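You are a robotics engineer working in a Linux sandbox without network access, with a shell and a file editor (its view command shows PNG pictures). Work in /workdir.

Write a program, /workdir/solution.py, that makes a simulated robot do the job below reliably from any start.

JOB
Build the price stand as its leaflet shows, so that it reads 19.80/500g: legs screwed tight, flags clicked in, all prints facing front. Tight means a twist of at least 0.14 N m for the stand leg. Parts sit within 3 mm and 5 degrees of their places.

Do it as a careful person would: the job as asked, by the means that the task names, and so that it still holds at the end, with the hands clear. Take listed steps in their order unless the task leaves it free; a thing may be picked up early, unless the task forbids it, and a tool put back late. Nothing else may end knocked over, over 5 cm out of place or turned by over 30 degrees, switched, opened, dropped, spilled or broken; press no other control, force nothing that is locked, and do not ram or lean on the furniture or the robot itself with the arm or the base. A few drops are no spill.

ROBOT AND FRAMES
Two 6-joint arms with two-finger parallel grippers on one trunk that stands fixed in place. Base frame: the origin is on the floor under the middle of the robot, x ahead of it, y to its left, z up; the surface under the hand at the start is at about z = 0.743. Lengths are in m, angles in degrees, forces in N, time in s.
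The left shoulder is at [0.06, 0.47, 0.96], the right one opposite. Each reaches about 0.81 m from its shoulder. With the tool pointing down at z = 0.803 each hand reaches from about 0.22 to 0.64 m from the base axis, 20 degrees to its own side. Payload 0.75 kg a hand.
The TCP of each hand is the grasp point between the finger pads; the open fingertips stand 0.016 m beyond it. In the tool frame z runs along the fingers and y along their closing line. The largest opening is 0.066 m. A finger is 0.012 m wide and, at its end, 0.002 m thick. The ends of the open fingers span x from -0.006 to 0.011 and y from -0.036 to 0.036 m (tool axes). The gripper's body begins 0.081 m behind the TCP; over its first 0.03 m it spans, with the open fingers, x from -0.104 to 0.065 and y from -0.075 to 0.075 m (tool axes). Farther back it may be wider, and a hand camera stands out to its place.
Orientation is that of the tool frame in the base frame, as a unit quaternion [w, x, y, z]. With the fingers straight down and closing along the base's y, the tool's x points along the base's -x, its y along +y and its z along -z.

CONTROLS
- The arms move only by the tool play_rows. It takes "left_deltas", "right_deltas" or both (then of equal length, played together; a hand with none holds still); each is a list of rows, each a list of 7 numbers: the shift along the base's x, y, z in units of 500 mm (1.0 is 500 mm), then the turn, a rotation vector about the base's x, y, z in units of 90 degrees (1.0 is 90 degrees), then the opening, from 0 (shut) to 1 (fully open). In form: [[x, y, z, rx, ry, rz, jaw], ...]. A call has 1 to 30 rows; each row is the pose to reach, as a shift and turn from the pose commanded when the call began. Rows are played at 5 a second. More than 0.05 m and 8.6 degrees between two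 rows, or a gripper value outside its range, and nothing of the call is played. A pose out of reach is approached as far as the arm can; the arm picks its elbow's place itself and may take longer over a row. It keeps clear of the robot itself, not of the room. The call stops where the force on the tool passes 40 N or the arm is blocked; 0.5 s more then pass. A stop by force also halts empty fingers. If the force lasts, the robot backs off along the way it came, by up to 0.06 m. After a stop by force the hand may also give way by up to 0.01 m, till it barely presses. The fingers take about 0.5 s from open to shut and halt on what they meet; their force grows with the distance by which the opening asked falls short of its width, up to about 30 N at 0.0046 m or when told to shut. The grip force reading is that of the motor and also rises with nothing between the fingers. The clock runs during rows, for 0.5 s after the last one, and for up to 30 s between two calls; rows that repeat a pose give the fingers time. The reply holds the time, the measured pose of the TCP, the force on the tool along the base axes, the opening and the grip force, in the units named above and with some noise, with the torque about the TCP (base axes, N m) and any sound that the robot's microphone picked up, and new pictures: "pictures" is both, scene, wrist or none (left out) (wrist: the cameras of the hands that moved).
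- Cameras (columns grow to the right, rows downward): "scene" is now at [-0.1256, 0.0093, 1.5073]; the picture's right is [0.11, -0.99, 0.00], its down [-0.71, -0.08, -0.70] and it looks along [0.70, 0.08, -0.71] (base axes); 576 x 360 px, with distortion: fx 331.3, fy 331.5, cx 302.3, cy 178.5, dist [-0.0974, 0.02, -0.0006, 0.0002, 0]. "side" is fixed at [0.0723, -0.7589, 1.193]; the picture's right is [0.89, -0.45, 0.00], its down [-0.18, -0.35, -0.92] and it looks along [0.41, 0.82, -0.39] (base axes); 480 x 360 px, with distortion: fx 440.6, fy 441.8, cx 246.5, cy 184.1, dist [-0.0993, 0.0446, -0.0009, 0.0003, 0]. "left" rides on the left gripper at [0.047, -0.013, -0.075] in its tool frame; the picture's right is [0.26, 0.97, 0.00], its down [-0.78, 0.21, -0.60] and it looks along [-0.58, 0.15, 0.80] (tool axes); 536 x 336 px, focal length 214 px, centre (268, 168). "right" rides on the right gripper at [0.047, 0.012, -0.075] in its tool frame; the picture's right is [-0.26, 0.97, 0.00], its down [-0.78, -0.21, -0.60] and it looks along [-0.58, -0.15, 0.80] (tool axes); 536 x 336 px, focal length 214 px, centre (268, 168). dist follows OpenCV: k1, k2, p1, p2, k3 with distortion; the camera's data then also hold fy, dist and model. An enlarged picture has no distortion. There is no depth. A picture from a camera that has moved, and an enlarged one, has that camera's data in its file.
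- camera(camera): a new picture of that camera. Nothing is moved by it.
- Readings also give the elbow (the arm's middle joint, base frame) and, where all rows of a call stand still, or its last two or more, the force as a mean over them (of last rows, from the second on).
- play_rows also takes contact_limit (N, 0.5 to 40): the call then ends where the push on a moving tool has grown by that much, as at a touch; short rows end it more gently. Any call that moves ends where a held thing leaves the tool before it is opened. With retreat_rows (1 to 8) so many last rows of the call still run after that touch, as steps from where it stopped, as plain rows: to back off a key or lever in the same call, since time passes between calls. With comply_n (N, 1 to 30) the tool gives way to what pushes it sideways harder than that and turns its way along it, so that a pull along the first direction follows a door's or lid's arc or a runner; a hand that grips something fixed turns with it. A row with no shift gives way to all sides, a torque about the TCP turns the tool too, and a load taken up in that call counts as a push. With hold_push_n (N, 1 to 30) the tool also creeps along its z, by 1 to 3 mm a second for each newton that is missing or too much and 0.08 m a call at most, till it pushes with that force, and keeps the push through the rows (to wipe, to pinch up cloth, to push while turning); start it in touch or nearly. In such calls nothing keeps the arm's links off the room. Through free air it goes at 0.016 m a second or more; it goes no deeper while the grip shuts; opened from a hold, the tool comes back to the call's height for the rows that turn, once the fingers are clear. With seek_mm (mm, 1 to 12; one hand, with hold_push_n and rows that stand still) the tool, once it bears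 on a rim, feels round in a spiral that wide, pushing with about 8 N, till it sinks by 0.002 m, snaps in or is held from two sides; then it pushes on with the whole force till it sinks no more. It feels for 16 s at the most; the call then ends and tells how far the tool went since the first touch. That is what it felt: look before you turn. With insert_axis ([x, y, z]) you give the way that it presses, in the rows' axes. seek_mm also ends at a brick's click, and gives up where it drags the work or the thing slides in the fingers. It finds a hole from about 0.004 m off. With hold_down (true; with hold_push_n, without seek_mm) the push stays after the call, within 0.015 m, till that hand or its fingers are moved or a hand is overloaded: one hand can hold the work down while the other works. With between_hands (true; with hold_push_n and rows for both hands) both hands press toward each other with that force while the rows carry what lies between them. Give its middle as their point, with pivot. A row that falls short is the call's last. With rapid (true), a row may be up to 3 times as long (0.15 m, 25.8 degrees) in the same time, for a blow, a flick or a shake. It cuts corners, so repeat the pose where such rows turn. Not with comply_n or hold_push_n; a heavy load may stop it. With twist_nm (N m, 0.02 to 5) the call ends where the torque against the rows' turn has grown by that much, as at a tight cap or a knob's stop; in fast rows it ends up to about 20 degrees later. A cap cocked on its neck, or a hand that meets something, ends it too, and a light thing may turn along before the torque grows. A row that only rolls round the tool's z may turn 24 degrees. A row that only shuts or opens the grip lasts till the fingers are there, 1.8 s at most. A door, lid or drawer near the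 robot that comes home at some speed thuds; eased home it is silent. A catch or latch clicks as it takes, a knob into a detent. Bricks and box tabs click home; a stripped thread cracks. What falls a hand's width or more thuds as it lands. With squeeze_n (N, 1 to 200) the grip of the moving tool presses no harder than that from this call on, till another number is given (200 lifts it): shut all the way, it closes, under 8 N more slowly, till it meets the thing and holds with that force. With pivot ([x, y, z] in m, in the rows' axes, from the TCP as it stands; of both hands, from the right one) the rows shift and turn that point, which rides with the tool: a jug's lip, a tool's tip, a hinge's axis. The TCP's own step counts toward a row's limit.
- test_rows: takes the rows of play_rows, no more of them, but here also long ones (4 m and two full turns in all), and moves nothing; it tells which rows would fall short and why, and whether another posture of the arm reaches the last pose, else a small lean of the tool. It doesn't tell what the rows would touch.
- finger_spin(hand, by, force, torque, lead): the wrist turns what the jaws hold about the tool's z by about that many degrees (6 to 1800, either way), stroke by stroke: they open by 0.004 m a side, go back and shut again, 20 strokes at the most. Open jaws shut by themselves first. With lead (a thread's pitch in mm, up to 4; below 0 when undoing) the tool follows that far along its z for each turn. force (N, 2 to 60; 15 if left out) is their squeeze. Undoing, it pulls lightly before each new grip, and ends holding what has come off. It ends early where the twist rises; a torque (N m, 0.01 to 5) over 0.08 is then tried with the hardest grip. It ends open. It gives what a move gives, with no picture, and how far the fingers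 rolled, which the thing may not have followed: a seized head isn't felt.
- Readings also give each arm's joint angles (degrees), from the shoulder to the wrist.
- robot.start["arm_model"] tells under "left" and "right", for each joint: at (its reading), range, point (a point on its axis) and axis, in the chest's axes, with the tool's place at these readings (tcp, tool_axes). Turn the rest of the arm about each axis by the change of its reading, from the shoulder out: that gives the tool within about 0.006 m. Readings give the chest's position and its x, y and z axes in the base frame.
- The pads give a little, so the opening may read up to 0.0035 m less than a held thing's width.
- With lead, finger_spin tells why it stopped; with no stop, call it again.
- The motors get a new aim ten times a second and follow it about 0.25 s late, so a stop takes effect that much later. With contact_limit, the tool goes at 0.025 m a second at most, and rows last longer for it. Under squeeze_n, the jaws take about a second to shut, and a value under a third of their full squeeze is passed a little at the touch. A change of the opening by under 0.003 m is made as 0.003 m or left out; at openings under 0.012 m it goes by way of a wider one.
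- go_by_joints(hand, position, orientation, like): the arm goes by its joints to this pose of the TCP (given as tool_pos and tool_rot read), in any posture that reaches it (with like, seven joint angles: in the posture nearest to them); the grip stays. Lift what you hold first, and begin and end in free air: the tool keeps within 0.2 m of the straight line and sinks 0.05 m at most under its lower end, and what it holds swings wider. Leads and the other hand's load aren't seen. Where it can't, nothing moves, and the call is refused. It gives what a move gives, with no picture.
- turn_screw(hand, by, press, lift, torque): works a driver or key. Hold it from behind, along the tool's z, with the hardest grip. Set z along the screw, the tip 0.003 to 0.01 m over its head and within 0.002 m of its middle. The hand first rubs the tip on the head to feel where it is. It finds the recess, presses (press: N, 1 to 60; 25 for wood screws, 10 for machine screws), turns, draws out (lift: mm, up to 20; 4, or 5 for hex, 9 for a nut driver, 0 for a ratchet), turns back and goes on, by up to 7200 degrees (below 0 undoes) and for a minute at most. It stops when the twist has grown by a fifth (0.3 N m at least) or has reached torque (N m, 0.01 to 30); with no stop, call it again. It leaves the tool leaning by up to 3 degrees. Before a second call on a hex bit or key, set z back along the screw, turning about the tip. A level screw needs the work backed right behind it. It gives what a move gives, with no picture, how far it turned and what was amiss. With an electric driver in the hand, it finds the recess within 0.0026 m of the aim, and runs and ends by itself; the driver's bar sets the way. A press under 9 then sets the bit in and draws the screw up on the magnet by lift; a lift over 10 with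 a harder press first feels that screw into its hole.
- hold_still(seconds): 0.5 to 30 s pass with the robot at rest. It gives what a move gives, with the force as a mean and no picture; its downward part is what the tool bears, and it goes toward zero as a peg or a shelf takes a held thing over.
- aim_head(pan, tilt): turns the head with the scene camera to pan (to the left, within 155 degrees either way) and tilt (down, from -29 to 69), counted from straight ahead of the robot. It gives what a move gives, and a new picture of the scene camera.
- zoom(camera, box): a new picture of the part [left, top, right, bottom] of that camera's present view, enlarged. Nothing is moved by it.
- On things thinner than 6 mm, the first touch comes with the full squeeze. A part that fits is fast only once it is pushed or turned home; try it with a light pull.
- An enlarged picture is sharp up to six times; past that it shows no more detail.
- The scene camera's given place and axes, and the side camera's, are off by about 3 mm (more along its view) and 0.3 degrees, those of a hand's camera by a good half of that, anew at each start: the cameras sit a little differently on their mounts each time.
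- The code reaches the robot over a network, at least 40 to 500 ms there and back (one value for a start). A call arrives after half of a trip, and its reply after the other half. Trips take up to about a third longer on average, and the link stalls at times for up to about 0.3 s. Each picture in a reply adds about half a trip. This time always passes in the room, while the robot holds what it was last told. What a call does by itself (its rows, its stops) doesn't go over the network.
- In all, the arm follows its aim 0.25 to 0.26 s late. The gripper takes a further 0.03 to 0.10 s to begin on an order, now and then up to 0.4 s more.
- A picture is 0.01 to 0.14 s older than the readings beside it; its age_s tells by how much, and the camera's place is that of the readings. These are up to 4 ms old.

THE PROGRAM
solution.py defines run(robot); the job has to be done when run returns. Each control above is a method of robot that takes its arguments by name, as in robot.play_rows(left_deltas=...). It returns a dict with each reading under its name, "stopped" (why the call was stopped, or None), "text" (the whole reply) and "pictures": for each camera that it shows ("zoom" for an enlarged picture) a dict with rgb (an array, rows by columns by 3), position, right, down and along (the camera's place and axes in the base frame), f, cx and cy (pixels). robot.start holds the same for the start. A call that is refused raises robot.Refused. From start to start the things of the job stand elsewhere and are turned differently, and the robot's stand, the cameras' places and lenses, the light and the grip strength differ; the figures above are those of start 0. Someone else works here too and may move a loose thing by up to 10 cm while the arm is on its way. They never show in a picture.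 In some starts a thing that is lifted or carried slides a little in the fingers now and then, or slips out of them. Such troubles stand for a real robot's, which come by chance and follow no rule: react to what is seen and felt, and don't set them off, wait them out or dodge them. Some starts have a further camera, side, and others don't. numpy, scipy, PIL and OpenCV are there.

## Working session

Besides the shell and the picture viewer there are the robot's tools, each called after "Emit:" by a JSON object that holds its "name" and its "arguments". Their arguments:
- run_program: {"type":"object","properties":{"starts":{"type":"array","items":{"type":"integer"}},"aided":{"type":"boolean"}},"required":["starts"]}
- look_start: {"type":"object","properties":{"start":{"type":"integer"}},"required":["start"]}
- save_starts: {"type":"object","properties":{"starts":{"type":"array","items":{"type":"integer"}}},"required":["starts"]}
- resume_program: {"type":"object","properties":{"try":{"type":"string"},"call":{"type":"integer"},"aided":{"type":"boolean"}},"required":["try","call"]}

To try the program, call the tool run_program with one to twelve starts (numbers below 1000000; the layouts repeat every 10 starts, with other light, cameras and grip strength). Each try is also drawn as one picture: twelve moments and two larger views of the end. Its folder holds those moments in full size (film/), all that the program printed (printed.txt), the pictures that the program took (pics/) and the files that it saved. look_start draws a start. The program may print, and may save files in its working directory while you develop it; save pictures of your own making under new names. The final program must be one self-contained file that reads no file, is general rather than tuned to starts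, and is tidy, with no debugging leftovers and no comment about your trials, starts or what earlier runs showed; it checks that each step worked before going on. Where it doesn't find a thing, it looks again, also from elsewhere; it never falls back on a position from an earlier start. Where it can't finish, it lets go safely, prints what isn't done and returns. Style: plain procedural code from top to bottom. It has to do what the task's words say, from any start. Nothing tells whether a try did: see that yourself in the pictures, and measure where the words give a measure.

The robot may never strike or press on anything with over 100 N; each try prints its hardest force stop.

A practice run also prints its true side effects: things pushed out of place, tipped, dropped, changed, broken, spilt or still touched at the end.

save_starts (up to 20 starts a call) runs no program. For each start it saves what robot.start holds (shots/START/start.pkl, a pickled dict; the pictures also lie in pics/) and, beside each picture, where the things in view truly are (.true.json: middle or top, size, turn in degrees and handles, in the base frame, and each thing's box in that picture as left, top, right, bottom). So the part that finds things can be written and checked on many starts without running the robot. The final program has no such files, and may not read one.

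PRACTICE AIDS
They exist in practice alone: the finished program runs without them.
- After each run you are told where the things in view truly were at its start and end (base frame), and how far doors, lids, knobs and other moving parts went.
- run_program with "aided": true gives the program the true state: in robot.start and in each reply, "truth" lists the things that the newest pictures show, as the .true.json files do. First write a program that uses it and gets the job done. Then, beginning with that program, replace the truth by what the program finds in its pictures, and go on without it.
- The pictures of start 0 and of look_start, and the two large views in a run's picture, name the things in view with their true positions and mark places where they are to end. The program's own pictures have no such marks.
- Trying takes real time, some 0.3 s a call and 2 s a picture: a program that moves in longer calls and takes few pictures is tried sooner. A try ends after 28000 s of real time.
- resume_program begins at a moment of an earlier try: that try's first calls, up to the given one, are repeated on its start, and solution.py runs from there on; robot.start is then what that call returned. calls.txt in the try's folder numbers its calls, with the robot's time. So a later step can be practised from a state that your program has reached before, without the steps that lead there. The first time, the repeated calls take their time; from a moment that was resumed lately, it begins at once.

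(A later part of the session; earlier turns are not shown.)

```bash
cd /workdir && cat src/p6.py
```

```text
# ---------------------------------------------------------------------------- looking round

SEARCH_ORDER = (["card"], ["star"], ["round"], ["rail"], ["foot"], ["tile44", "tile30", "tile16"], ["leg"])
VANTAGES = (((0, 170, 0), ((-0.1, 0.1, 1), (-0.4, 0.3, 1))),
            ((0, -170, 0), ((-0.1, -0.1, 1), (-0.4, -0.3, 1))),
            ((190, 0, 0), ((0.1, 0.3, 1), (0, 0.6, 1), (0, 0, 1), (-0.2, 0.9, 1))),
            ((190, 0, 0), ((0.1, -0.3, 1), (0, -0.6, 1), (-0.2, -0.9, 1))),
            ((0, 0, 0), ((0.3, 0.5, 1), (0.3, -0.5, 1), (0, 0.7, 1), (0, -0.7, 1))),
            ((-120, 0, 0), ((0.3, 0, 1), (0, 0, 1))),
            ((100, 290, 0), ((0, 0, 1), (-0.3, 0, 1))), ((100, -290, 0), ((0, 0, 1), (-0.3, 0, 1))))


def round_about(point, radius):
    return point + radius * np.vstack([np.eye(3), -np.eye(3)])


def look(camera, points, most=6.0, last=None):
    return track_all(snap(camera, box_round(camera, points, most)), last)


def inspect(name, hand):
    """Looks at a part with the head and a hand. False if they show that it is not there."""
    points = round_about(middle(name), shape_of(name)["radius"] + 12)
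    looks = [look(camera, points, 4, name) for camera in ("scene", hand + " camera")]
    return max((supports[name] for supports in looks if name in supports), default=1) > 0.55


def aim_head(point):
    """Turns the head to a point that is given in the robot's base frame."""
    way = point - 1000 * np.array(state["lens"]["scene"]["position"])
    reply = note(state["robot"].aim_head(pan=float(np.arctan2(way[1], way[0]) / DEG),
                                         tilt=float(np.arctan2(-way[2], np.hypot(*way[:2])) / DEG)))
    note_fixed_camera("scene", reply["pictures"]["scene"])


def find_board(near):
    """Looks for the board round a point of the base frame and ties the robot's base to it."""
    before = where("base")
    add_node("base", "board", np.eye(4))
    aim_head(near)
    view = snap("scene", (0, 0) + state["lens"]["scene"]["rgb"].shape[1::-1])
    edges = SHAPES["board"]["edges"]
    edges = edges[(edges[:, 8] > 0.9) & (edges[:, 2] < 13)][::30]

    def score(d, cov):
        T = pose(d[:, :3], rot(d[:, 3:]))
        on, along = (project(view, apply(T, edges[:, :3] + k * edges[:, 3:6]))[0] for k in (0, 1))
        return edge_agreement(view, on, unit(along - on), 2.0 if cov is None else 1.0).mean(1)

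    grid = np.meshgrid(np.arange(-135, 180, 9), np.arange(-270, 270, 9), 0, 0, 0, np.arange(-15, 16, 2.5))
    grid = np.reshape(grid, (6, -1)).T * LOOSE + np.r_[near, 0, 0, 0]
    scores = np.concatenate([score(d, None) for d in np.array_split(grid, 20)])
    cov = np.diag((LOOSE * (6, 6, 6, 0, 0, 1.2)) ** 2)
    tries = np.array([search(score, grid[k], cov, 4, 100) for k in np.argsort(-scores)[:12]])
    d = tries[score(tries, cov).argmax()]
    add_node("base", "board", inv(pose(d[:3], rot(d[3:]))))
    loosen("base", LOOSE * (8, 8, 4, 0.05, 0.05, 1), np.eye(4))
    view["balls"] = robot_balls()
    fit = track(view, "board")
    if not fit or fit["support"] < 0.6:
        nodes["base"]["T"] = before
        return False
    for x in (-90, 90):
        for y in (-140, 140):
            track(snap("scene", box_round("scene", round_about(np.array([x, y, 0]), 130))), "board")
    return True


def look_from(point, directions, distance=290):
    """Takes a free hand's camera to where it sees a point clear of its fingers."""
    options, boxes = [], obstacles()
    for hand in (hand for hand in HANDS if not arms[hand]["held"]):
        for k, direction in enumerate(unit(np.array(directions, float))):
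            across = unit(np.cross(direction, (0.3, 1, 0.1)))
            eye = pose(point + distance * direction, np.c_[across, np.cross(across, direction), -direction])
            eyes = eye @ turn(EZ, np.arange(0, 360, 15) * DEG) @ turn(EX, -14 * DEG)
            tools = eyes @ inv(nodes[hand + " camera"]["T"])
            q = joints_at(hand, tools)
            fine = joint_room(q) > 3 * DEG
            if fine.any():
                room = clearance(hand, q[fine], tool_balls(hand, 10), boxes, False)
                cost = k + np.abs(q[fine] - arms[hand]["q"]).sum(1) / 8 - SIDE[hand] * point[1] / 200
                options += [(c, hand, T) for c, T, r in zip(cost, tools[fine], room) if r > 25]
    for _, hand, T in sorted(options, key=lambda option: option[0])[:4]:
        make_room(hand)
        arms[hand]["jaw"] = 0.0
        if travel(hand, T):
            return hand + " camera"
    return None


def all_in_place():
    """Looks over the board and its loose parts with the head, and marks those that have gone."""
    view = snap("scene", box_round("scene", WORK_AREA))
    fit = track(view, "board")
    if fit and fit["count"] > 100 and fit["support"] < 0.5:
        state["search"] = True
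        return False
    for name in [name for name in parts if known(name) and not held(name)
                 and (parent_of(name) == "board" or name == "rail")]:
        still = np.diag((0.3 * SLIDING) ** 2)
        fit = fit_edges([view], printed_shape(name), where(name), middle(name), still, screens(name))
        if fit and fit["support"] < 0.7:
            if look("scene", corners(name), 5, name).get(name, 1) < 0.5:
                lose(name)
    return not state["search"]


def lose(name):
    """Notes that a part is not where it was thought to be, and has to be looked for."""
    if held(name):
        arms[parent_of(name)]["held"] = None
        drop_part(name)
    else:
        parts[name]["lost"] = True
    state["search"] = True


def survey(least=0):
    """Looks for all missing parts: with the head, and then with the hands from other places."""
    for hand in HANDS:
        park(hand)
    fit = track(snap("scene", box_round("scene", WORK_AREA)), "board")
    if not fit or fit["support"] < 0.6:
        find_board(inv(where("base"))[:3, 3])
    all_in_place()
    views = [("scene", WORK_AREA.mean(0), WORK_AREA)] * any(map(missing, COUNTS))
    for k in range(len(VANTAGES) + 1):
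        for camera, point, region in views:
            view = snap(camera, box_round(camera, region))
            track_all(view)
            for kinds in SEARCH_ORDER:
                find_in(view, kinds, point)
        if k == len(VANTAGES) or (k >= least and not any(map(missing, COUNTS))):
            break
        point = np.array(VANTAGES[k][0], float)
        camera = look_from(point, VANTAGES[k][1])
        views = [(camera, point, round_about(point, 170))] * bool(camera)
    state["search"] = False


# ---------------------------------------------------------------------------- taking and putting

def holds(name):
    """Tells whether a part is still between the fingers, and gives it up for lost if not."""
    opening = arms[parent_of(name)]["opening"]
    if opening < max(parts[name]["width"] - 6, 1.5):
        lose(name)
    return name in parts


def shut_on(name, hand, width, grasp, square):
    """Shuts the fingers. A part that they meet swings from the grasp's angle to the square one."""
    arm, shift = arms[hand], (inv(where(hand)) @ where(name) @ grasp)[:3, 3] * (1, 0, 1)
    set_jaw(hand, 0)
    if not max(width - 4.5, 1.5) < arm["opening"] < width + 6:
        set_jaw(hand, width + 2 * FINGER_GAP + 4)
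        lose(name)
        return False
    part = parts[name]
    part.update({"width": width, "came from": (parent_of(name), nodes[name]["T"], part["seated"])})
    put_part(name, part["kind"], where(hand) @ pose(shift) @ inv(square),
             LOOSE * (1.5, 0.6, 1.5, 2, 4, 2), hand, where(hand) @ pose(FINGERTIP))
    arm.update(held=name, aim=None)
    return True


def grip(name, step, still_right=lambda: True):
    """Brings a hand's fingers round a part, looking on the way, and shuts them on it."""
    hand, arm, start = step["hand"], arms[step["hand"]], where(name)
    grasp, square = inv(start) @ step["tool"], inv(start) @ step["square"]

    def tool(back):
        return where(name) @ grasp @ up(-back)

    def still_good():
        if not inspect(name, hand):
            lose(name)
        if not known(name) or not still_right() or angle(inv(start) @ where(name)) > 1:
            return False
        way, balls = joints_at(hand, tool(np.array([0, 8, 16, 30]))), tool_balls(hand, arm["jaw"])
        return (joint_room(way).min() > -3 * DEG
                and clearance(hand, way, balls, obstacles([name]), False).min() > -1.5)

    def move_to(back):
        return advance(hand, tool(back)) and still_good()

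    def correct(back, tolerance):
        return miss_of(hand, tool(back)) < tolerance or move_to(back)

    parts[name]["failed grasps"].append((hand, step["tool"]))
    make_room(hand)
    arm["jaw"] = min(step["width"] + 2 * FINGER_GAP, FULL_OPENING)
    if not travel(hand, tool(BACK_OFF)) or not all_in_place():
        return False
    if (still_good() and correct(BACK_OFF, 4.5) and move_to(16) and correct(16, 4.5)
            and move_to(0) and correct(0, 1.4) and shut_on(name, hand, step["width"], grasp, square)):
        return True
    slide(hand, where(hand) @ up((inv(where(hand)) @ step["tool"])[2, 3] - BACK_OFF), 8)
    return False


def take(name, step, still_right):
    """Grips a part and lifts it; a part that does not come is let go again."""
    hand = step["hand"]
    if not grip(name, step, still_right):
        return False
    start = where(hand)
    slide(hand, up(LIFT) @ start)
    if not holds(name):
        return False
    if where(hand)[2, 3] < start[2, 3] + LIFT / 2:
        slide(hand, start, free=False)
        let_go(name, *parts[name]["came from"])
        return False
    parts[name]["failed grasps"] = []
    inspect(name, hand)
    return True


def best_alike(name, goal):
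    """Of the poses that are as good as the goal, the one that suits the holding hand best."""
    hand, options = parent_of(name), alike(parts[name]["kind"], goal)
    widths, leeway = np.outer((parts[name]["width"], HELD_LEEWAY), np.ones(len(options)))
    costs = stance_costs(hand, options @ inv(nodes[name]["T"]), widths, leeway, obstacles([name]))
    return options[costs.argmin()]


def put(name, parent, place, depth):
    """Lowers the held part into its place, which lies so deep under a rim, and lets it go."""
    hand, end = parent_of(name), shape_of(name)["corners"][::2]
    parts[name]["failed places"].append(where(parent) @ place)
    place = inv(where(parent)) @ best_alike(name, where(parent) @ place)

    def tool(height):
        return where(parent) @ up(height) @ place @ inv(nodes[name]["T"])

    def offset():
        return (apply(inv(where(parent)) @ where(name), end) - apply(place, end)).mean(0)

    def watch():
        """Looks how the part lies in the fingers and over its place. False if it is gone."""
        if name not in parts or not holds(name):
            return False
        loosen(name, LOOSE * (0.2, 0, 0.2, 0, 0.4, 0), where(hand) @ pose(FINGERTIP))
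        spot = apply(where(parent) @ up(depth) @ place, end)
        points = np.vstack([round_about(spot.mean(0), 35), spot, corners(name)])
        for camera in ("scene", hand + " camera"):
            look(camera, points, 5, name)
        return True

    def lower(height, reach):
        """Goes down to a height over the place, and feels round if something bears the part."""
        slide(hand, tool(height), 3, free=False)
        if depth and holds(name) and offset()[2] > max(height + 3.5, 3.5):
            turns, radii = np.arange(18) * np.pi / 4, np.r_[np.linspace(0.5, reach, 16), 1, 0]
            ring = pose(np.c_[radii * np.cos(turns), radii * np.sin(turns), 0 * radii])
            postures = trimmed(hand, ring @ tool(offset()[2] - 5))
            if joint_room(postures).min() > -4 * DEG:
                follow(hand, postures, free=False)
            if parent != "board":
                loosen("foot", 0.5 * SLIDING)
        return name in parts and holds(name) and offset()[2] < max(height + 4, 4)

    make_room(hand)
    arrived = travel(hand, tool(depth + 20))
    if not holds(name) or not arrived or not all_in_place() or not watch():
        return False
    for attempt in range(6 if depth else 2):
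        for k in range(3):
            if not slide(hand, tool(depth + 3), 5, hop=5 * (k + attempt > 0)) or not watch():
                return False
            if np.hypot(*offset()[:2]) < (0.9 if depth else 3):
                break
        down = all(lower(height, 2 + attempt / 3) for height in ((depth - 7, -3) if depth else (-2,)))
        if not watch():
            slide(hand, where(hand) @ up(-BACK_OFF), 8)
            return False
        if down and offset()[2] < 4:
            parts[name]["failed places"] = []
            let_go(name, parent, place, depth > 0)
            return True
    slide(hand, tool(depth + 20))
    return False


def let_go(name, parent, place, seated):
    """Stops pushing, opens the fingers and backs off; then looks whether the part has stayed."""
    hand, arm = parent_of(name), arms[parent_of(name)]
    send({hand: [command_for(hand, stance(hand))]})
    pin_down(name, parent, place, seated)
    if parent != "board":
        loosen("foot", 0.3 * SLIDING)
    arm["held"] = None
    set_jaw(hand, parts[name]["width"] + 2 * FINGER_GAP + 12 * (name == "card"))
    slide(hand, where(hand) @ up(-BACK_OFF), 8)
    if not inspect(name, hand):
        lose(name)


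def put_back(name):
    """For want of a better place, puts a part where it came from, or else down right below."""
    hand, (parent, place, seated) = parent_of(name), parts[name]["came from"]
    end = heel(parts[name]["kind"], where(parent) @ place)[:3, 3]
    depth = max(terrain(end[None], [parent])[0] - end[2], 6) if seated else 0
    for _ in range(3):
        if held(name) and state["search"]:
            survey()
        if held(name):
            put(name, parent, place, depth)
    if held(name):
        ends, others = corners(name), [other for other in parts if not held(other)]
        points = np.vstack([ends, (ends[:, None] + ends).reshape(-1, 3) / 2])
        slide(hand, up((terrain(points, others) - points[:, 2]).max()) @ where(hand), 4, free=False)
        let_go(name, "board", where(name), False)


# ---------------------------------------------------------------------------- screwing
# The twist that is read includes the wrist's own friction, so it has to lie well over the
# 0.14 N m asked for. A leg is run down by its shaft; its wide flange lets the fingers twist harder.

TIGHT_TWIST, SCREW_PUSH, SCREW_GAP = 0.24, 4.0, 12.0
SHAFT, FLANGE = dict(height=38, width=18, step=7.5), dict(height=11, width=28, step=2.5)


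def stroke_options(name, axis, hold):
    """The longest clockwise stroke about a leg: its hand and tool poses about the leg's axis."""
    boxes, best = obstacles([name]), (0, None, None)
    yaws = turn(EZ, -np.arange(0, 720, hold["step"]) * DEG)
    for hand in HANDS:
        balls = tool_balls(hand, hold["width"] + SCREW_GAP)
        for tilt in (0, -7, 7, -14, 14, -22, 22, -30, 30):
            tools = yaws @ up(hold["height"]) @ turn(EY, (180 + tilt) * DEG) @ pose(-FINGERTIP + 5 * EZ)
            q = joints_at(hand, axis @ tools)
            fine = joint_room(q) > 2 * DEG
            if fine.any():
                fine[fine] = clearance(hand, q[fine], balls, boxes, False) > 2.5
            first = 0
            for k in range(1, len(q)):
                if not (fine[k] and fine[k - 1] and np.abs(q[k] - q[k - 1]).max() < 15 * DEG):
                    first = k
                worth = min(k - first, 32) / (1 + abs(tilt) / 12)
                if worth > best[0] and k - first > 8:
                    best = (worth, hand, tools[first:k + 1])
    return best[1:]


def stroke(hand, tools, **options):
    """Turns a hand through these poses while it pushes down. Tells whether it was stopped."""
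    postures = trimmed(hand, tools)
    if joint_room(postures).min() < -4 * DEG:
        return True
    commands = commands_along(hand, postures, -SCREW_PUSH * EZ)
    arms[hand]["aim"] = None
    return bool(send({hand: commands + commands[-1:]}, **options))


def tighten(hand, axis):
    """Turns on by small steps. Returns the greatest twist that the hand has kept up, in N m."""
    most = 0
    for _ in range(5):
        stroke(hand, (axis @ turn(EZ, -3.5 * DEG) @ inv(axis) @ where(hand))[None])
        replies = [note(state["robot"].hold_still(seconds=0.5)) for _ in range(2)]
        moment = np.mean([reply[hand + "_moment"] for reply in replies], 0)
        most = max(most, -moment @ links(hand, arms[hand]["q"])[6][:3, 2])
        print("twist", most)
        if most > TIGHT_TWIST + 0.02:
            break
    return most


def wind(name, stud, hold):
    """Turns a leg, stroke by stroke, till it sits on the foot. Returns the twist that it bore."""
    def axis():
        return pose(apply(where("foot"), (0, stud, FOOT_TOP + 1)))

    hand, tools = stroke_options(name, axis(), hold)
    if hand is None:
        return 0
    arm, opening, turned, most, seated = arms[hand], hold["width"] + SCREW_GAP, 0, 0, False
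    make_room(hand)
    arm["jaw"] = opening
    if not travel(hand, axis() @ tools[0] @ up(-BACK_OFF)) or not all_in_place():
        return 0
    if inspect(name, hand):
        slide(hand, axis() @ tools[0] @ up(-16))
    while not seated and turned < 2200:
        if not inspect(name, hand):
            lose(name)
        if not known(name) or not slide(hand, axis() @ tools[0]):
            break
        set_jaw(hand, 0)
        if not -5 < arm["opening"] - hold["width"] < 3:
            set_jaw(hand, opening)
            lose(name)
            break
        stopped = stroke(hand, axis() @ tools[1:], twist_nm=0.09)
        most = tighten(hand, axis()) if stopped else 0
        k = angle(inv(axis() @ tools) @ where(hand)).argmin()
        turned += max(k * hold["step"], 150)
        set_jaw(hand, opening)
        loosen(name, LOOSE * (0.1, 0.1, 1.2, 0.3, 0.3, 0))
        loosen("foot", 1.5 * SLIDING)
        if stopped:
            inspect(name, hand)
        height = nodes[name]["T"][2, 3] - FOOT_TOP
        print(name, "stroke", k, len(tools), arm["opening"], height, most)
        seated = most > 0.11 and height < 2.2
        postures = trimmed(hand, axis() @ tools[k::-1])
        if not seated and (joint_room(postures).min() < -4 * DEG or not follow(hand, postures)):
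            break
    slide(hand, where(hand) @ up(-BACK_OFF - 15), 8)
    return most * seated


def screw(name, stud):
    return any(known(name) and wind(name, stud, hold) > TIGHT_TWIST for hold in (SHAFT, FLANGE, FLANGE))


# ---------------------------------------------------------------------------- clicking the flags in

def click_flags():
    """Pushes both flags down at once, since a push on one end alone would tip the rail."""
    def height(name):
        return (inv(where("rail")) @ where(name))[2, 3]

    flags = dict(zip(HANDS, ("star", "round") if where("rail")[1, 1] > 0 else ("round", "star")))
    knocks, pushed = state["knocks"], False
    for h, (hand, name) in enumerate(flags.items()):
        place = where("rail") @ PLACES[name][1]
        costs, tools, _ = grasp_costs(GRASPS[name], place, obstacles([name]))
        k = costs[h].argmin()
        tool = where(name) @ inv(place) @ tools[h, k]
        step = dict(hand=hand, tool=tool, square=tool, width=GRASPS[name]["width"][k])
        if not np.isfinite(costs[h, k]) or not grip(name, step):
            break
        upright = pose((0, PLACES[name][1][1, 3], height(name)))
        slide(hand, where("rail") @ upright @ inv(nodes[name]["T"]), 3, free=False)
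    else:
        postures, pushed = {hand: arms[hand]["q"] for hand in HANDS}, True
        for force in range(6, 63, 4):
            if (state["snaps"] < 2 or force < 20) and state["knocks"] < knocks + 2:
                send({hand: [command_for(hand, q, 0, -force * EZ)] * 2 for hand, q in postures.items()})
                print("push", force, state["snaps"], [height(n) for n in flags.values()])
        send({hand: [command_for(hand, arms[hand]["q"])] * 2 for hand in HANDS})
    for name in flags.values():
        if held(name) and holds(name):
            look("scene", corners(name), 5, name)
            if height(name) < RAIL_TOP + 7:
                let_go(name, "rail", up(-1) @ PLACES[name][1], True)
    down = all(known(name) and height(name) < RAIL_TOP + 1 for name in flags.values())
    return pushed and (state["snaps"] >= 2 or down)


# ---------------------------------------------------------------------------- standing the card upright

MOST_LEAN = 1.6


def card_lean():
    """Looks afresh how far the card's middle is behind the middle of its slot."""
    pin_down("card", "rail", PLACES["card"][1], True)
    if look("scene", round_about(middle("card"), 130), 5, "card").get("card", 0) < 0.55:
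        lose("card")
    return apply(inv(where("rail")), middle("card"))[0] - SLOT_X


def straighten_card():
    """The card can lean in its slot. Fingers that nearly shut round its top stand it upright."""
    costs, tools, _ = grasp_costs(GRASPS["card"], where("rail") @ PLACES["card"][1], obstacles(["card"]))
    h, k = np.unravel_index(costs.argmin(), costs.shape)
    hand, grasp = HANDS[h], inv(where("rail")) @ tools[h, k]
    make_room(hand)
    arms[hand]["jaw"] = 32.0
    if not np.isfinite(costs[h, k]) or not travel(hand, tools[h, k] @ up(-BACK_OFF)):
        return
    if all(inspect("card", hand) and slide(hand, where("rail") @ grasp @ up(-back)) for back in (22, 0)):
        for opening in (16, 11, 6.5):
            set_jaw(hand, opening)
        for _ in range(3):
            lean = card_lean()
            print("lean in the fingers", lean)
            if not 0.5 < abs(lean) < 4:
                break
            slide(hand, pose(-1.8 * lean * where("rail")[:3, 0]) @ where(hand), 1, free=False)
        for opening in (11, 16, 32):
            set_jaw(hand, opening)
    slide(hand, where("rail") @ grasp @ up(-BACK_OFF), 8)


def stand_card_upright():
    for _ in range(4):
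        if not is_seated("card") or abs(card_lean()) < MOST_LEAN:
            return is_seated("card")
        straighten_card()
    return is_seated("card") and abs(card_lean()) < MOST_LEAN
```

```bash
cd /workdir && cat src/p7.py src/p4.py
```

```text
# ---------------------------------------------------------------------------- the job
# Each item has the part it goes on, its pose there, and how deep it sinks below the rim.

PLACES = {
    "left leg": ("foot", pose((0, STUD_Y, FOOT_TOP + 5.5)), 6.5),
    "right leg": ("foot", pose((0, -STUD_Y, FOOT_TOP + 5.5)), 6.5),
    "rail": ("foot", up(FOOT_TOP + LEG_SHOULDER), LEG_TOP - LEG_SHOULDER),
    **{tile: ("rail", pose((POCKET_X, y, RAIL_TOP - POCKET_DEPTH + 28)), POCKET_DEPTH)
       for tile, (y, _) in POCKETS.items()},
    "card": ("rail", pose((SLOT_X, 0, RAIL_TOP - SLOT_DEPTH)), SLOT_DEPTH),
    "star": ("rail", pose((0, HOLE_Y, RAIL_TOP + 2)), PIN_LENGTH - 2),
    "round": ("rail", pose((0, -HOLE_Y, RAIL_TOP + 2)), PIN_LENGTH - 2),
}


def goal_of(item):
    """Where an item is to end, also while the rail is not yet on its legs."""
    parent, place, _ = PLACES[item]
    on_legs = parent == "foot" or parent_of("rail") == "foot"
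    return (where(parent) if on_legs else goal_of("rail")) @ place


def part_for(item):
    """The name of the part that is to become an item of the stand; None if it is missing."""
    if not known("foot") or not known("rail"):
        return None
    if item in TILES:
        return tile_named(item)
    if not item.endswith("leg"):
        return item if known(item) else None
    legs = [name for name in parts if parts[name]["kind"] == "leg" and known(name)]
    stud = goal_of(item)[:3, 3]
    legs = [name for name in legs if parent_of(name) != "foot" or np.linalg.norm(middle(name) - stud) < 60]
    return min(legs, key=lambda name: (not held(name), np.linalg.norm(middle(name) - stud)), default=None)


def is_seated(item):
    name = part_for(item)
    if name is None or held(name):
        return False
    error = inv(goal_of(item)) @ where(name)
    if item.endswith("leg"):
        return np.hypot(*error[:2, 3]) < 3 and error[2, 3] < 3.5 and error[2, 2] > np.cos(9 * DEG)
    loose = {"star": 2.5, "round": 2.5, "card": 1.25}.get(item, 1)
    return np.linalg.norm(error[:3, 3]) < 2.7 * loose and angle(error) < 4.5 * loose * DEG


def carry_out(name, step, item=None):
    """Takes a part, or puts the held part where the plan says."""
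    if not held(name):
        return take(name, step, lambda: item is None or part_for(item) == name)
    if step["final"]:
        return put(name, *PLACES[item])
    return put(name, "board", step["target"], HOLDER_DEPTH.get(name, 0))


def set_aside(name, keep_free):
    """Sets a part down where it is out of the way and handy for later."""
    items = [item for item in PLACES if part_for(item) == name]
    goal = goal_of(items[0]) if items else where(name)
    for _ in range(6):
        step = known(name) and not state["search"] and plan(name, goal, keep_free=keep_free)
        if not step:
            return False
        was_held = held(name)
        if carry_out(name, step) and was_held:
            return True
    return False


def room_round(T, kind, margin):
    corners = apply(T, SHAPES[kind]["corners"])
    return placed_boxes(np.eye(4), np.c_[corners.min(0) - margin, corners.max(0) + margin].reshape(1, 6))


def free_hands(but=None):
    """Sets down whatever the hands hold, except one part."""
    for hand in HANDS:
        name = arms[hand]["held"]
        if name and name != but and holds(name):
            set_aside(name, placed_boxes(np.eye(4), SURROUNDINGS))
            if held(name):
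                put_back(name)


def in_the_way(name, goal):
    """Yields each loose part whose absence would let a part get to its goal, with the first step
    then. The nearest come first, and last those that are in the way together with others."""
    needed = {part_for(item) for item in PLACES if not is_seated(item)} - {None, name}
    others = sorted(needed, key=lambda other: min(
        np.linalg.norm(apply(where(other), OUTLINES[parts[other]["kind"]][:, :3]) - point, axis=1).min()
        for point in (middle(name), goal[:3, 3])))
    step = plan(name, goal, others)
    if step is None:
        return
    for other in others:
        alone = plan(name, goal, [other])
        if alone:
            yield other, alone
    for other in sorted(others[::-1], key=lambda other: other not in HOLDER_DEPTH):
        fewer = [each for each in others if each != other]
        also = plan(name, goal, fewer)
        if also:
            others, step = fewer, also
    for other in others:
        yield other, step


def clear_way(name, item):
    """Moves a loose part that keeps the hands from an item or from its place. The card and the
    flags cannot be set down, so one hand holds them up while the other moves the item out."""
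    goal = goal_of(item)
    for other, step in in_the_way(name, goal):
        if other not in HOLDER_DEPTH:
            moved = set_aside(other, [box for T in (where(name), step["target"], goal)
                                      for box in room_round(T, parts[name]["kind"], 35)])
        else:
            keep_free = room_round(where(other), other, 20)
            arms[step["hand"]]["held"] = name
            lift = plan(other, where(other))
            arms[step["hand"]]["held"] = None
            moved = bool(lift) and carry_out(other, lift) and park(lift["hand"]) and set_aside(name, keep_free)
        if moved or state["search"] or any(map(held, parts)):
            return moved
    return False


def clear_rail_room():
    """Moves the tiles that the hands could no longer reach once the rail is on."""
    rail = placed_boxes(goal_of("rail"), np.array([(-22, 22, -153, 153, -FOOT_TOP - LEG_SHOULDER, RAIL_TOP),
                                                   (-16, -3, -120, 120, RAIL_TOP, 76)], float))
    for tile in POCKETS:
        name = part_for(tile)
        if name:
            now, later = (first_grasps(name, obstacles([name, "rail"]) + more)[1].min() for more in ([], rail))
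            if later > now + 2.5:
                set_aside(name, rail)


def fit(item):
    """Brings an item to its place, step by step, looking again whenever something is amiss.
    Where no way is found, things are moved aside, and after that the margins are narrowed."""
    setbacks, knocks = 0, state["knocks"]
    for _ in range(30):
        if state["search"] or part_for(item) is None:
            survey()
        name = part_for(item)
        if is_seated(item) or setbacks > 3 or state["knocks"] > knocks + 4:
            break
        state["daring"] = setbacks >= 1
        free_hands(but=name)
        if state["search"] or (held(name) and not holds(name)):
            continue
        step = name and plan(name, goal_of(item))
        if step:
            print(item, name, "held" if held(name) else "take", step["hand"], step["final"], step["cost"])
            carry_out(name, step, item)
        elif held(name):
            put_back(name)
            setbacks += 0.5
        else:
            setbacks += 0.4 if name and clear_way(name, item) else 1
    state["daring"] = False
    return is_seated(item)


def get_ready(robot):
    """Learns how the cameras sit, finds the board and then all the parts."""
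    begin(robot)
    ahead = np.array([450.0, 0, 750])
    add_node("base", "board", pose(-ahead))
    state["lens"]["scene"], state["search"] = robot.start["pictures"]["scene"], False
    for hand in HANDS:
        set_jaw(hand, FULL_OPENING)
        calibrate_mount(hand)
    for hand in HANDS:
        park(hand)
    if not any(find_board(ahead + shift) for shift in ((0, 0, 0), (0, 250, 0), (0, -250, 0), (150, 0, 0))):
        return False
    survey(least=2)
    return True


def fit_leg(item):
    return any(fit(item) and screw(part_for(item), PLACES[item][1][1, 3]) for _ in range(4))


def look_over_stand():
    """Looks at each part on the rail with the hands out of the way, and marks those that are gone."""
    for hand in HANDS:
        park(hand)
    all_in_place()
    for name in [name for name in parts if parent_of(name) == "rail"]:
        if look("scene", round_about(middle(name), shape_of(name)["radius"] + 12), 5, name).get(name, 1) < 0.5:
            lose(name)


def build():
    """Does the leaflet's steps in their order, and goes over them again till the stand is right.
    Returns what is not done."""
    items = list(PLACES)
    for k, item in enumerate(items[:2]):
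        done = fit_leg(item)
        state["progress"](item, done)
        if not done:
            return items[k:]
    clear_rail_room()
    clicked = False
    for _ in range(5):
        for k, item in list(enumerate(items))[2:]:
            if not is_seated(item):
                done = fit(item)
                state["progress"](item, done)
                if not done:
                    return items[k:]
                if item == "card":
                    stand_card_upright()
        clicked = clicked or click_flags()
        state["progress"]("click", clicked)
        upright = stand_card_upright()
        look_over_stand()
        state["progress"]("straight", upright)
        checks = {item: is_seated(item) for item in items[2:]}
        checks["clicking the flags in"] = clicked
        checks["standing the card upright"] = upright and checks["card"] and abs(card_lean()) < MOST_LEAN
        left = [step for step, done in checks.items() if not done]
        if not left:
            break
    return left


def run(robot):
    left = ["everything, as the work board was not found"]
    try:
        if get_ready(robot):
            left = build()
    except robot.Refused as refusal:
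        left = [f"the rest of the job, as the robot refused a move ({refusal})"]
    free_hands()
    for hand in HANDS:
        park(hand)
    print("Not done: " + ", ".join(left) if left else "The price stand is built.")


# ---------------------------------------------------------------------------- choosing grasps

LIFT, BACK_OFF, FINGER_GAP, HELD_LEEWAY = 35.0, 45.0, 4.5, 2.5
SKEWS = {"leg": (), "rail": (10, 18), "card": (3, 5, 7, 10)}
EASY_SKEW = {"rail": 10, "card": 4}
HOLDER_DEPTH = {"card": 17.0, "star": PIN_LENGTH, "round": PIN_LENGTH}


def grasp_table(kind):
    """All grasps of a kind of part, as tool poses in its frame with their width and cost."""
    if kind.startswith("tile"):
        width = float(kind[4:])
        grips = [(EX, 10, (0, 0, 18), 2, 0), (EX, 10, (0, 0, 0), 4, 2),
                 (EY, width, (0, 0, 17), 3, 0.3), (EY, width, (0, 0, 17), 0, 0.8),
                 (EY, width, (0, 0, 0), 3, 0.6), (EY, width, (0, 0, 0), 0, 1.1),
                 (EY, width, (0, 0, -17), 3, 3), (EY, width, (0, 0, -17), 0, 3.5),
                 (EZ, 56, (0, 0, 0), 3, 1.5), (EZ, 56, (0, 0, 0), 0, 2)]
    elif kind == "leg":
        grips = [(EY, 18, (0, 0, 35), 5, 0)]
    elif kind == "rail":
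        grips = [(EX, 38, (0, y, 24), 3, abs(y) / 6) for y in (0, -15, 15, -30, 30)]
    elif kind == "card":
        spots = [(0, 111)] + [(s * y, z) for s in (-1, 1)
                              for y, z in ((25, 111), (50, 111), (80, 111), (80, 80))]
        grips = [(EX, 5, (0, y, z), 2, abs(y) / 30) for y, z in spots]
    else:
        grips = [(EX, 5, (0, 0, 118), 5, 0), (EY, 14, (0, 0, 30), 3, 6)]
    poses, widths, costs = [], [], []
    for axis, width, point, depth, cost in grips:
        for z in rot(np.outer(np.arange(0, 360, 10) * DEG, axis)) @ np.roll(axis, 1):
            for y in (axis, -axis):
                R = np.c_[np.cross(y, z), y, z]
                poses.append(pose(point + depth * z - R @ FINGERTIP, R))
                widths.append(width)
                costs.append(cost)
    poses = np.array(poses)
    own = placed_boxes(np.eye(4), SHAPES[kind]["boxes"])
    keep = gaps(apply(poses, PALM_BALLS[:, :3]), PALM_BALLS[:, 3], own) > 4
    return dict(kind=kind, T=poses[keep], width=np.array(widths)[keep], cost=np.array(costs)[keep],
                leeway=np.zeros(keep.sum()))


GRASPS = {kind: grasp_table(kind) for kind in SHAPES if kind not in ("board", "foot")}


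def alike(kind, T):
    """The poses that make no difference to a part's job: a leg may be turned about its axis."""
    if kind != "leg":
        return T[None]
    level = np.arctan2(-T[2, 0], T[2, 1]) + np.pi / 2 if abs(T[2, 2]) < 0.7 else 0
    return T @ turn(EZ, level + np.arange(0, 360, 15 if abs(T[2, 2]) > 0.7 else 180) * DEG)


def stance_costs(hand, T, widths, leeway, boxes):
    """What it costs to come to these tool poses open and to rise from them; inf if it cannot.
    The leeway, in mm and degrees, is how far a pose may eat into the margins."""
    cost, leeway = np.full(len(T), np.inf), np.maximum(leeway, 1.2 * state["daring"])
    k = np.flatnonzero(T[:, 2, 2] < 0.2 + DEG * leeway)
    if len(k) == 0:
        return cost
    q = joints_at(hand, np.stack([T[k], T[k] @ up(-BACK_OFF / 3), T[k] @ up(-BACK_OFF),
                                  up(LIFT) @ T[k]]))
    room = joint_room(q).min(0)
    fine = (room > -DEG * leeway[k]) & (np.nan_to_num(np.ptp(q, axis=0).max(1), nan=9) < 40 * DEG)
    k, q, room = k[fine], q[:, fine], room[fine]
    for width in np.unique(widths[k]):
        balls = tool_balls(hand, min(width + 2 * FINGER_GAP, FULL_OPENING))
        i = np.flatnonzero(widths[k] == width)
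        gap = np.full(len(i), 30.0)
        for stage in q:
            if len(i):
                gap = np.minimum(gap, clearance(hand, stage[i], balls, boxes, False))
                fine = gap > 0.3 - leeway[k[i]]
                i, gap = i[fine], gap[fine]
        tilt = np.arccos(np.clip(-T[k[i], 2, 2], -1, 1))
        cost[k[i]] = (3 * np.maximum(1 - gap / 7, 0) ** 2 + (tilt / (70 * DEG)) ** 2
                      + 1.5 * np.maximum(1 - room[i] / (20 * DEG), 0) ** 2)
    return cost


def grasp_costs(table, T, boxes, wanted=None, skews=()):
    """Cost and tool pose of each hand's grasps of a part at pose T. A skewed grasp meets the
    part at an angle, and the part swings square as it is lifted."""
    kind, skews = table["kind"], np.r_[0, skews, np.negative(skews)]
    strain = (skews / EASY_SKEW.get(kind, 7)) ** 2
    leans = twist(np.outer(skews * DEG, np.r_[0, 0, 0, EX]), FINGERTIP - 4 * EZ)
    cost = np.full((2, len(table["T"])), np.inf)
    tools, squares = np.zeros((2,) + cost.shape + (4, 4))
    for h, hand in enumerate(HANDS):
        k = np.arange(cost.shape[1]) if wanted is None else np.flatnonzero(wanted[h])
        if len(k):
            square = alike(kind, T)[None] @ table["T"][k, None]
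            options = (square[:, :, None] @ leans).reshape(len(k), -1, 4, 4)
            widths, leeway = (np.repeat(table[key][k], options.shape[1]) for key in ("width", "leeway"))
            costs = stance_costs(hand, options.reshape(-1, 4, 4), widths, leeway, boxes)
            costs = (costs.reshape(len(k), -1, len(skews)) + strain).reshape(len(k), -1)
            best, each = costs.argmin(1), np.arange(len(k))
            cost[h, k] = costs[each, best] + table["cost"][k] / 2
            tools[h, k], squares[h, k] = options[each, best], square[each, best // len(skews)]
    return cost, tools, squares


def resting_poses(kind):
    """The ways a part can be set down on the origin."""
    if kind.startswith("tile"):
        ways = [(up(28), 30), (up(5) @ turn(EY, 90 * DEG), 45), (up(5) @ turn(EY, -90 * DEG), 45)]
    elif kind == "leg":
        ways = [(np.eye(4), 360), (pose((-30, 0, 13.9)) @ turn(EY, 96.6 * DEG), 45)]
    elif kind == "rail":
        ways = [(np.eye(4), 15)]
    else:
        ways = []
    return [turn(EZ, a * DEG) @ T for T, step in ways for a in range(0, 360, step)]


def set_down_places(name, boxes):
    """Poses in a holder or on the free part of the board, where a part can wait."""
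    kind = parts[name]["kind"]
    if kind in HOLDER_DEPTH:
        others = solids(["board", name])
        return [T for parent, T in seats(kind) if parent == "board" and (
            T[0, 0] > 0.99 or kind != "card") and overlap(kind, T, others) < 0]
    raised = [(T, half) for T, half in boxes if inv(T)[2, 3] + half @ np.abs(T[:3, 2]) > 1]
    grid = np.array([(x, y, 6.0) for x in range(-135, 121, 15) for y in range(-170, 171, 10)])
    free = np.minimum(gaps(grid[:, None], np.array([25.0]), raised) + 25, 48)
    spots, (count, spacing) = [], (200, 14) if kind == "rail" else (12, 65)
    for k in np.argsort(-free + 0.03 * grid[:, 0]):
        if free[k] > 24 and all(np.linalg.norm(grid[k] - spot) > spacing for spot in spots):
            spots.append(grid[k])
    poses = np.array([pose(spot * (1, 1, 0)) @ T for spot in spots[:count] for T in resting_poses(kind)])
    if len(poses) == 0:
        return []
    balls = part_balls(SHAPES[kind])
    middles = apply(poses, balls[:, :3])
    return list(poses[(gaps(middles, balls[:, 3], raised) > (3 if state["daring"] else 6))
                      & (middles[:, :, 0].min(1) > -153)])


def first_grasps(name, boxes):
    """The grasps that a part can be taken by now, or the one that it is held by."""
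    table = GRASPS[parts[name]["kind"]]
    if held(name):
        hand, grip = parent_of(name), inv(nodes[name]["T"])
        table = dict(table, T=np.vstack([[grip], table["T"]]), cost=np.r_[3, table["cost"]],
                     width=np.r_[parts[name]["width"], table["width"]],
                     leeway=np.r_[HELD_LEEWAY, table["leeway"]])
        costs = np.full((2, len(table["T"])), np.inf)
        costs[HANDS.index(hand), 0] = 0
        return table, costs, *np.tile(where(hand), (2,) + costs.shape + (1, 1))
    free = np.outer([not arms[hand]["held"] for hand in HANDS], np.ones(len(table["T"])))
    sunk = overlap(table["kind"], where(name), solids([name])) > 4
    skews = SKEWS.get(table["kind"], (3, 6) if sunk else (5, 10))
    return table, *grasp_costs(table, where(name), boxes, free, skews)


def plan(name, goal, without=(), keep_free=None):
    """The first step of the cheapest way to bring a part to its goal, with at most three
    set-downs; None if there is no way. With boxes to keep free, the step is a set-down."""
    boxes = obstacles([name, *without])
    table, taking, tools, squares = first_grasps(name, boxes)
    for hand, tool in parts[name]["failed grasps"]:
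        h = HANDS.index(hand)
        taking[h] += 4 * (angle(inv(tool) @ tools[h]) < 25 * DEG) * (not held(name))
    if not np.isfinite(taking.min()):
        return None

    def penalty(T):
        return 6 * sum(np.abs(apply(T, EX * 20) - apply(old, EX * 20)).max() < 12
                       for old in parts[name]["failed places"]) * held(name)

    boxes += keep_free or []
    giving = 2 * grasp_costs(table, goal, boxes)[0]
    total = taking + giving + (np.inf if keep_free else penalty(goal))
    target = [goal] * taking.size
    if total.min() > 9 + 6 * held(name):
        places = set_down_places(name, boxes)
        wanted = np.isfinite(taking) | np.isfinite(giving)
        costs = [grasp_costs(table, T, boxes, wanted)[0] for T in places]
        onward = np.array([5 + (cost + giving).min() for cost in costs])
        if places and min(total.min(), (np.min(costs + taking, (1, 2)) + onward).min()) > 20:
            costs = [grasp_costs(table, T, boxes)[0] for T in places]
            for _ in range(2):
                via = np.min(costs + onward[:, None, None], 0)
                onward = np.minimum(onward, 5 + np.min(costs + via, (1, 2)))
        for T, cost, rest in zip(places, costs, onward):
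            own = taking + cost + penalty(T) + (min(rest, 40) if keep_free or held(name) else rest)
            target = [T if better else old for better, old in zip((own < total).ravel(), target)]
            total = np.minimum(own, total)
    if not np.isfinite(total.min()):
        return None
    h, k = np.unravel_index(total.argmin(), total.shape)
    return dict(hand=HANDS[h], tool=tools[h, k], square=squares[h, k], width=table["width"][k],
                cost=total.min(), target=target[total.argmin()], final=target[total.argmin()] is goal)
```

```bash
cd /workdir && cat src/p3.py; cat tmp/rnd_a.txt tmp/rnd_b.txt
```

```text
# ---------------------------------------------------------------------------- room and reach

def gaps(middles, radii, boxes):
    """For each set of balls, its least distance from the boxes, up to 30 mm."""
    points = middles.reshape(-1, 3)
    radius = np.tile(radii, len(middles))
    low, high = (points.T - radius - 30).copy(), (points.T + radius + 30).copy()
    least = np.full(len(points), 30.0)
    outer = low.min(1), high.max(1)
    for T, half in boxes:
        centre, reach = -T[:3, 3] @ T[:3, :3], half @ np.abs(T[:3, :3])
        a, b = centre - reach, centre + reach
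        if (a < outer[1]).all() and (b > outer[0]).all():
            k = np.flatnonzero((low[2] < b[2]) & (low[1] < b[1]) & (high[1] > a[1])
                               & (low[0] < b[0]) & (high[0] > a[0]))
            beyond = np.maximum(np.abs(apply(T, points[k])) - half, 0)
            least[k] = np.minimum(least[k], np.sqrt((beyond ** 2).sum(1)) - radius[k])
    return least.reshape(len(middles), -1).min(1)


BERTH = 2.0


def obstacles(without=()):
    """All that the hands keep off. Small loose parts topple easily and get a wider berth."""
    boxes = placed_boxes(np.eye(4), SURROUNDINGS) + placed_boxes(where("base"), DECK)
    for name in (name for name in parts if name not in without):
        berth = BERTH * (is_loose(name) and name != "rail" and not state["daring"])
        boxes += placed_boxes(where(name), shape_of(name)["boxes"] + np.tile([-berth, berth], 3))
    return boxes


def part_balls(shape):
    """Balls that cover a shape, for carrying it."""
    balls = []
    for box in shape["boxes"]:
        low, high = box[::2], box[1::2]
        r = max((high - low).min() / 2, (high - low).max() / 30)
        grid = [np.linspace(a + r, b - r, int((b - a) / (1.6 * r)) + 1) if b - a > 2.1 * r
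                else [(a + b) / 2] for a, b in zip(low, high)]
        balls += [(x, y, z, 1.2 * r) for x in grid[0] for y in grid[1] for z in grid[2]]
    return np.array(balls)


def tool_balls(hand, opening, load=None):
    """The balls of a hand with a margin round its body, and those of what it carries."""
    balls = hand_balls(hand, opening)
    balls[:, 3] += np.clip((-balls[:, 2] - 20) / 20, 0, 3)
    if load:
        carried = part_balls(shape_of(load))
        carried[:, :3] = apply(nodes[load]["T"], carried[:, :3])
        balls = np.vstack([balls, carried])
    return balls


def clearance(hand, q, balls, boxes, other_arm=True):
    middles, radii = arm_balls(true_links(hand, q), balls)
    least = gaps(middles, radii, boxes)
    if other_arm:
        others, sizes = robot_balls([OTHER[hand]])
        big, near = radii > 5, sizes > 5
        near &= (np.abs(others - middles.mean((0, 1))) < np.ptp(middles, axis=(0, 1)) + 150).all(1)
        for other, size in zip(others[near], sizes[near]):
            apart = np.linalg.norm(middles[:, big] - other, axis=2) - radii[big] - size - 10
            least = np.minimum(least, apart.min(1))
    return least


def joints_at(hand, T):
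    """The joint readings at which the hand truly has this pose."""
    return joints_for(hand, inv(where("base")) @ T) - joint_error(hand)


def tool_at(hand, q):
    return true_links(hand, q)[6]


def stretch(hand, a, b, balls, boxes):
    """Postures along a straight way in joint space, with their travel and clearance."""
    span = np.linalg.norm(balls[:, :2], axis=1).max()
    count = int(np.abs(b - a) @ (600, 600, 450, 220, 260, span) / 7) + 2
    q = np.linspace(a, b, count)
    tips = apply(links(hand, q)[6], [(0, 0, 30), (-100, 0, -110), (0, 70, -85), (0, -70, -85)])
    travel = np.r_[0, np.cumsum(np.linalg.norm(np.diff(tips, axis=0), axis=2).max(1))]
    return q, travel, clearance(hand, q, balls, boxes)


def postures_near(hand, q, count, spread):
    """Random postures that hold the hand higher and nearer to its shoulder."""
    T = tool_at(hand, q)
    inward = unit((apply(where("base"), shoulder(hand)) - T[:3, 3]) * (1, 1, 0))
    shifts = rng.uniform(15, 230 / (1 + 2 * spread), (count, 1)) * (
        EZ + inward * rng.uniform(0, 1, (count, 1)) ** 2
        + rng.normal(0, 0.25 + spread, (count, 3)) * (1, 1, 0.3))
    leans = rng.normal(0, 8 * DEG * spread, (count, 3))
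    postures = joints_at(hand, twist(np.c_[shifts, leans], T[:3, 3]) @ T)
    return postures[joint_room(postures) > -3 * DEG]


def route(hand, goal, balls, boxes):
    """A free way to a posture as a list of stretches, or None. Ways branch out from both ends
    till they can be joined; the room that they must keep grows with the distance from the ends."""
    def free(a, b, first, last):
        q, travel, room = stretch(hand, a, b, balls, boxes)
        need = np.minimum(first + 0.1 * travel, last + 0.1 * (travel[-1] - travel))
        return (q, room, travel[-1]) if (room >= np.minimum(need, margin)).all() else None

    ends = np.array([arms[hand]["q"], goal])
    trees = [[dict(q=q, need=room - 1.5, ways=[], length=0)]
             for q, room in zip(ends, clearance(hand, ends, balls, boxes))]
    for count, spread, margin in ((0, 0, 14), (12, 0, 14), (40, 0, 14), (60, 1, 12), (60, 1, 9),
                                  (60, 0.5, 6)):
        for tree in trees:
            highest = sorted(tree, key=lambda node: -tool_at(hand, node["q"])[2, 3])
            stems = tree[:1] + highest[:3] * bool(spread)
            for stem in stems:
                for q in postures_near(hand, stem["q"], count // len(stems), spread):
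                    way = free(stem["q"], q, stem["need"], 30)
                    if way:
                        tree.append(dict(q=q, need=stem["need"] + 0.1 * way[2],
                                         ways=stem["ways"] + [way], length=stem["length"] + way[2]))
        pairs = sorted(((a, b) for a in trees[0] for b in trees[1]),
                       key=lambda pair: pair[0]["length"] + pair[1]["length"])
        for a, b in pairs[::1 + len(pairs) // 60]:
            across = free(a["q"], b["q"], a["need"], b["need"])
            if across:
                back = [(q[::-1], room[::-1]) for q, room, _ in b["ways"][::-1]]
                return [way[:2] for way in a["ways"] + [across]] + back
    return None


# ---------------------------------------------------------------------------- moving
# The servos are soft and have friction, so each command leads its posture by the expected
# sag and drag, and a move ends with the command where the joints do not creep.

SAG = np.array([0, -0.162, -0.15, -0.7, -0.05, -1.8]) * DEG
DRAG = np.array([0.15, 0.2, 0.25, 0.12, 0.1, 0.1]) * DEG
LOAD_DRAG = np.array([0, 0.085, 0.03, 0, 0, 0]) * DEG
STIFFNESS = np.array([43, 265, 227, 10, 37, 10.4])


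def command_for(hand, q, direction=0.0, force=np.zeros(3)):
    """The commanded tool pose that holds a posture, drags it along or pushes with a force."""
    frames = links(hand, q)
    torque = weight_torques(hand, frames)
    push = joint_torques(hand, frames, [(5, frames[6][:3, 3], force @ where("base")[:3, :3])])
    drag = DRAG + LOAD_DRAG * np.abs(torque)
    return links(hand, q + SAG * torque + direction * drag + push / STIFFNESS)[6]


def stance(hand):
    """The posture that a hand was last sent to, or after a touch the one that it reads."""
    return arms[hand]["q"] if arms[hand]["aim"] is None else arms[hand]["aim"]


def commands_along(hand, postures, force=np.zeros(3)):
    direction, commands = np.zeros(6), []
    for before, q in zip([stance(hand), *postures], postures):
        direction = np.clip(direction + (q - before) / (0.05 * DEG), -1, 1)
        commands.append(command_for(hand, q, direction, force))
    return commands


def take_command(hand):
    """Gives a hand a known command where it stands; after a stop the command is not known."""
    robot, arm = state["robot"], arms[hand]
    arm["command"] = T = command_for(hand, stance(hand))
    orientation = np.roll(Rotation.from_matrix(T[:3, :3]).as_quat(), 1)
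    try:
        note(robot.go_by_joints(hand=hand, position=(T[:3, 3] / 1000).tolist(),
                                orientation=orientation.tolist(),
                                like=list(state["reply"][hand + "_joint angles"])))
    except robot.Refused:
        pass


def send(commands, **options):
    """Plays each hand's commanded poses as rows. Returns why the robot stopped, or None."""
    for hand in commands:
        if arms[hand]["command"] is None:
            take_command(hand)
    hands, queue = list(commands), list(np.stack(list(commands.values()), 1))
    while queue:
        rows, first = [], np.array([arms[hand]["command"] for hand in hands])
        last = first
        while queue and len(rows) < 30 and angle(inv(first) @ last).max() < 150 * DEG:
            d = np.array([between(A, B, A[:3, 3]) for A, B in zip(last, queue[0])])
            part = (np.linalg.norm(d.reshape(-1, 2, 3), axis=2) / (48, 8.3 * DEG)).max()
            last = queue.pop(0) if part <= 1 else twist(d / np.ceil(part), last[:, :3, 3]) @ last
            rows.append([np.r_[between(A, B, A[:3, 3]) / np.repeat([500, 90 * DEG], 3),
                               arms[hand]["jaw"] / FULL_OPENING].tolist()
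                         for hand, A, B in zip(hands, first, last)])
        deltas = {hand + "_deltas": list(own) for hand, own in zip(hands, zip(*rows))}
        reply = note(state["robot"].play_rows(**deltas, pictures="none", **options))
        for hand, T in zip(hands, last):
            arms[hand]["command"] = T
        if reply["stopped"] or "out of reach" in reply["text"]:
            for hand in HANDS:
                arms[hand].update(command=None, aim=None)
            state["knocks"] += "force on the tool" in reply["text"] or "blocked" in reply["text"]
            return reply["stopped"] or "out of reach"
    return None


def follow(hand, postures, free=True):
    """Goes through postures, one a row, and comes to rest. Free means that nothing is touched."""
    commands = commands_along(hand, postures)
    stopped = send({hand: commands + commands[-1:] * 3 + [command_for(hand, postures[-1])]})
    arms[hand]["aim"] = postures[-1] if free and not stopped else None
    return not stopped


def travel(hand, T):
    """Moves a hand to a pose by a free way, slowly where room is scarce."""
    arm, goal = arms[hand], joints_at(hand, T)
    if joint_room(goal) < -3 * DEG:
        return False
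    balls = tool_balls(hand, arm["opening"] if arm["held"] else arm["jaw"], arm["held"])
    boxes = obstacles([arm["held"]])
    ways = route(hand, goal, balls, boxes)
    if ways is None and clearance(hand, arm["q"][None], balls, boxes)[0] < 2:
        slide(hand, up(LIFT) @ where(hand))
        ways = route(hand, goal, balls, boxes)
    if ways is None:
        return False
    postures = []
    for q, room in ways:
        T = links(hand, q)[6]
        shift = np.linalg.norm(np.diff(T[:, :3, 3], axis=0), axis=1)
        pace = np.clip(room[1:] * 1.5 - 3, 8, 42)
        rows = np.r_[0, np.cumsum(np.maximum(shift / pace, angle(inv(T[:-1]) @ T[1:]) / (7 * DEG)))]
        part = np.interp(np.linspace(0, rows[-1], int(rows[-1]) + 2)[1:], rows, np.linspace(0, 1, len(q)))
        postures += list(q[0] + part[:, None] * (q[-1] - q[0]))
    arm["trim"] = np.zeros(6)
    return follow(hand, np.array(postures))


def trimmed(hand, T):
    """The postures to send a hand to, so that it truly comes to these poses."""
    return joints_at(hand, twist(arms[hand]["trim"], T[..., :3, 3]) @ T)


def slide(hand, T, pace=6.0, free=True, hop=0.0):
    """Moves a hand straight to a pose, allowing for how far it has fallen short of late.
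    With a hop it rises on the way, so that it arrives from above."""
    arm, here, start = arms[hand], where(hand), tool_at(hand, stance(hand))
    if arm["aim"] is not None:
        miss = np.clip(between(here, start, here[:3, 3]), -6 * LOOSE, 6 * LOOSE)
        arm["trim"] = 0.4 * arm["trim"] + 0.6 * miss
    d = between(start, twist(arm["trim"], T[:3, 3]) @ T, start[:3, 3])
    length = max(np.linalg.norm(d[:3]), np.linalg.norm(d[3:]) / (0.8 * DEG)) + 4 * hop
    share = np.linspace(0, 1, int(length / pace) + 2)[1:]
    way = up(hop * np.sin(np.pi * share)) @ twist(np.outer(share, d), start[:3, 3]) @ start
    postures = joints_at(hand, way)
    return joint_room(postures).min() > -5 * DEG and follow(hand, postures, free)


def advance(hand, T):
    """Slides a hand to a pose. False if it cannot, or if its fingers have run into something."""
    if slide(hand, T) and (inv(T) @ where(hand))[2, 3] > -8:
        return True
    arms[hand]["aim"] = None
    return False


def miss_of(hand, T):
    return np.linalg.norm(where(hand)[:3, 3] - T[:3, 3])


def set_jaw(hand, opening):
    arms[hand]["jaw"] = float(np.clip(opening, 0, FULL_OPENING))
    send({hand: [command_for(hand, stance(hand))] * 3})


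def park(hand):
    """Takes a hand to its own side, out of the other's way and of the head's view."""
    spot = where("base") @ pose((270, 430 * SIDE[hand], 1090)) @ turn(EY, 180 * DEG)
    return miss_of(hand, spot) < 20 or travel(hand, spot)


def make_room(hand):
    if not arms[OTHER[hand]]["held"]:
        park(OTHER[hand])
```

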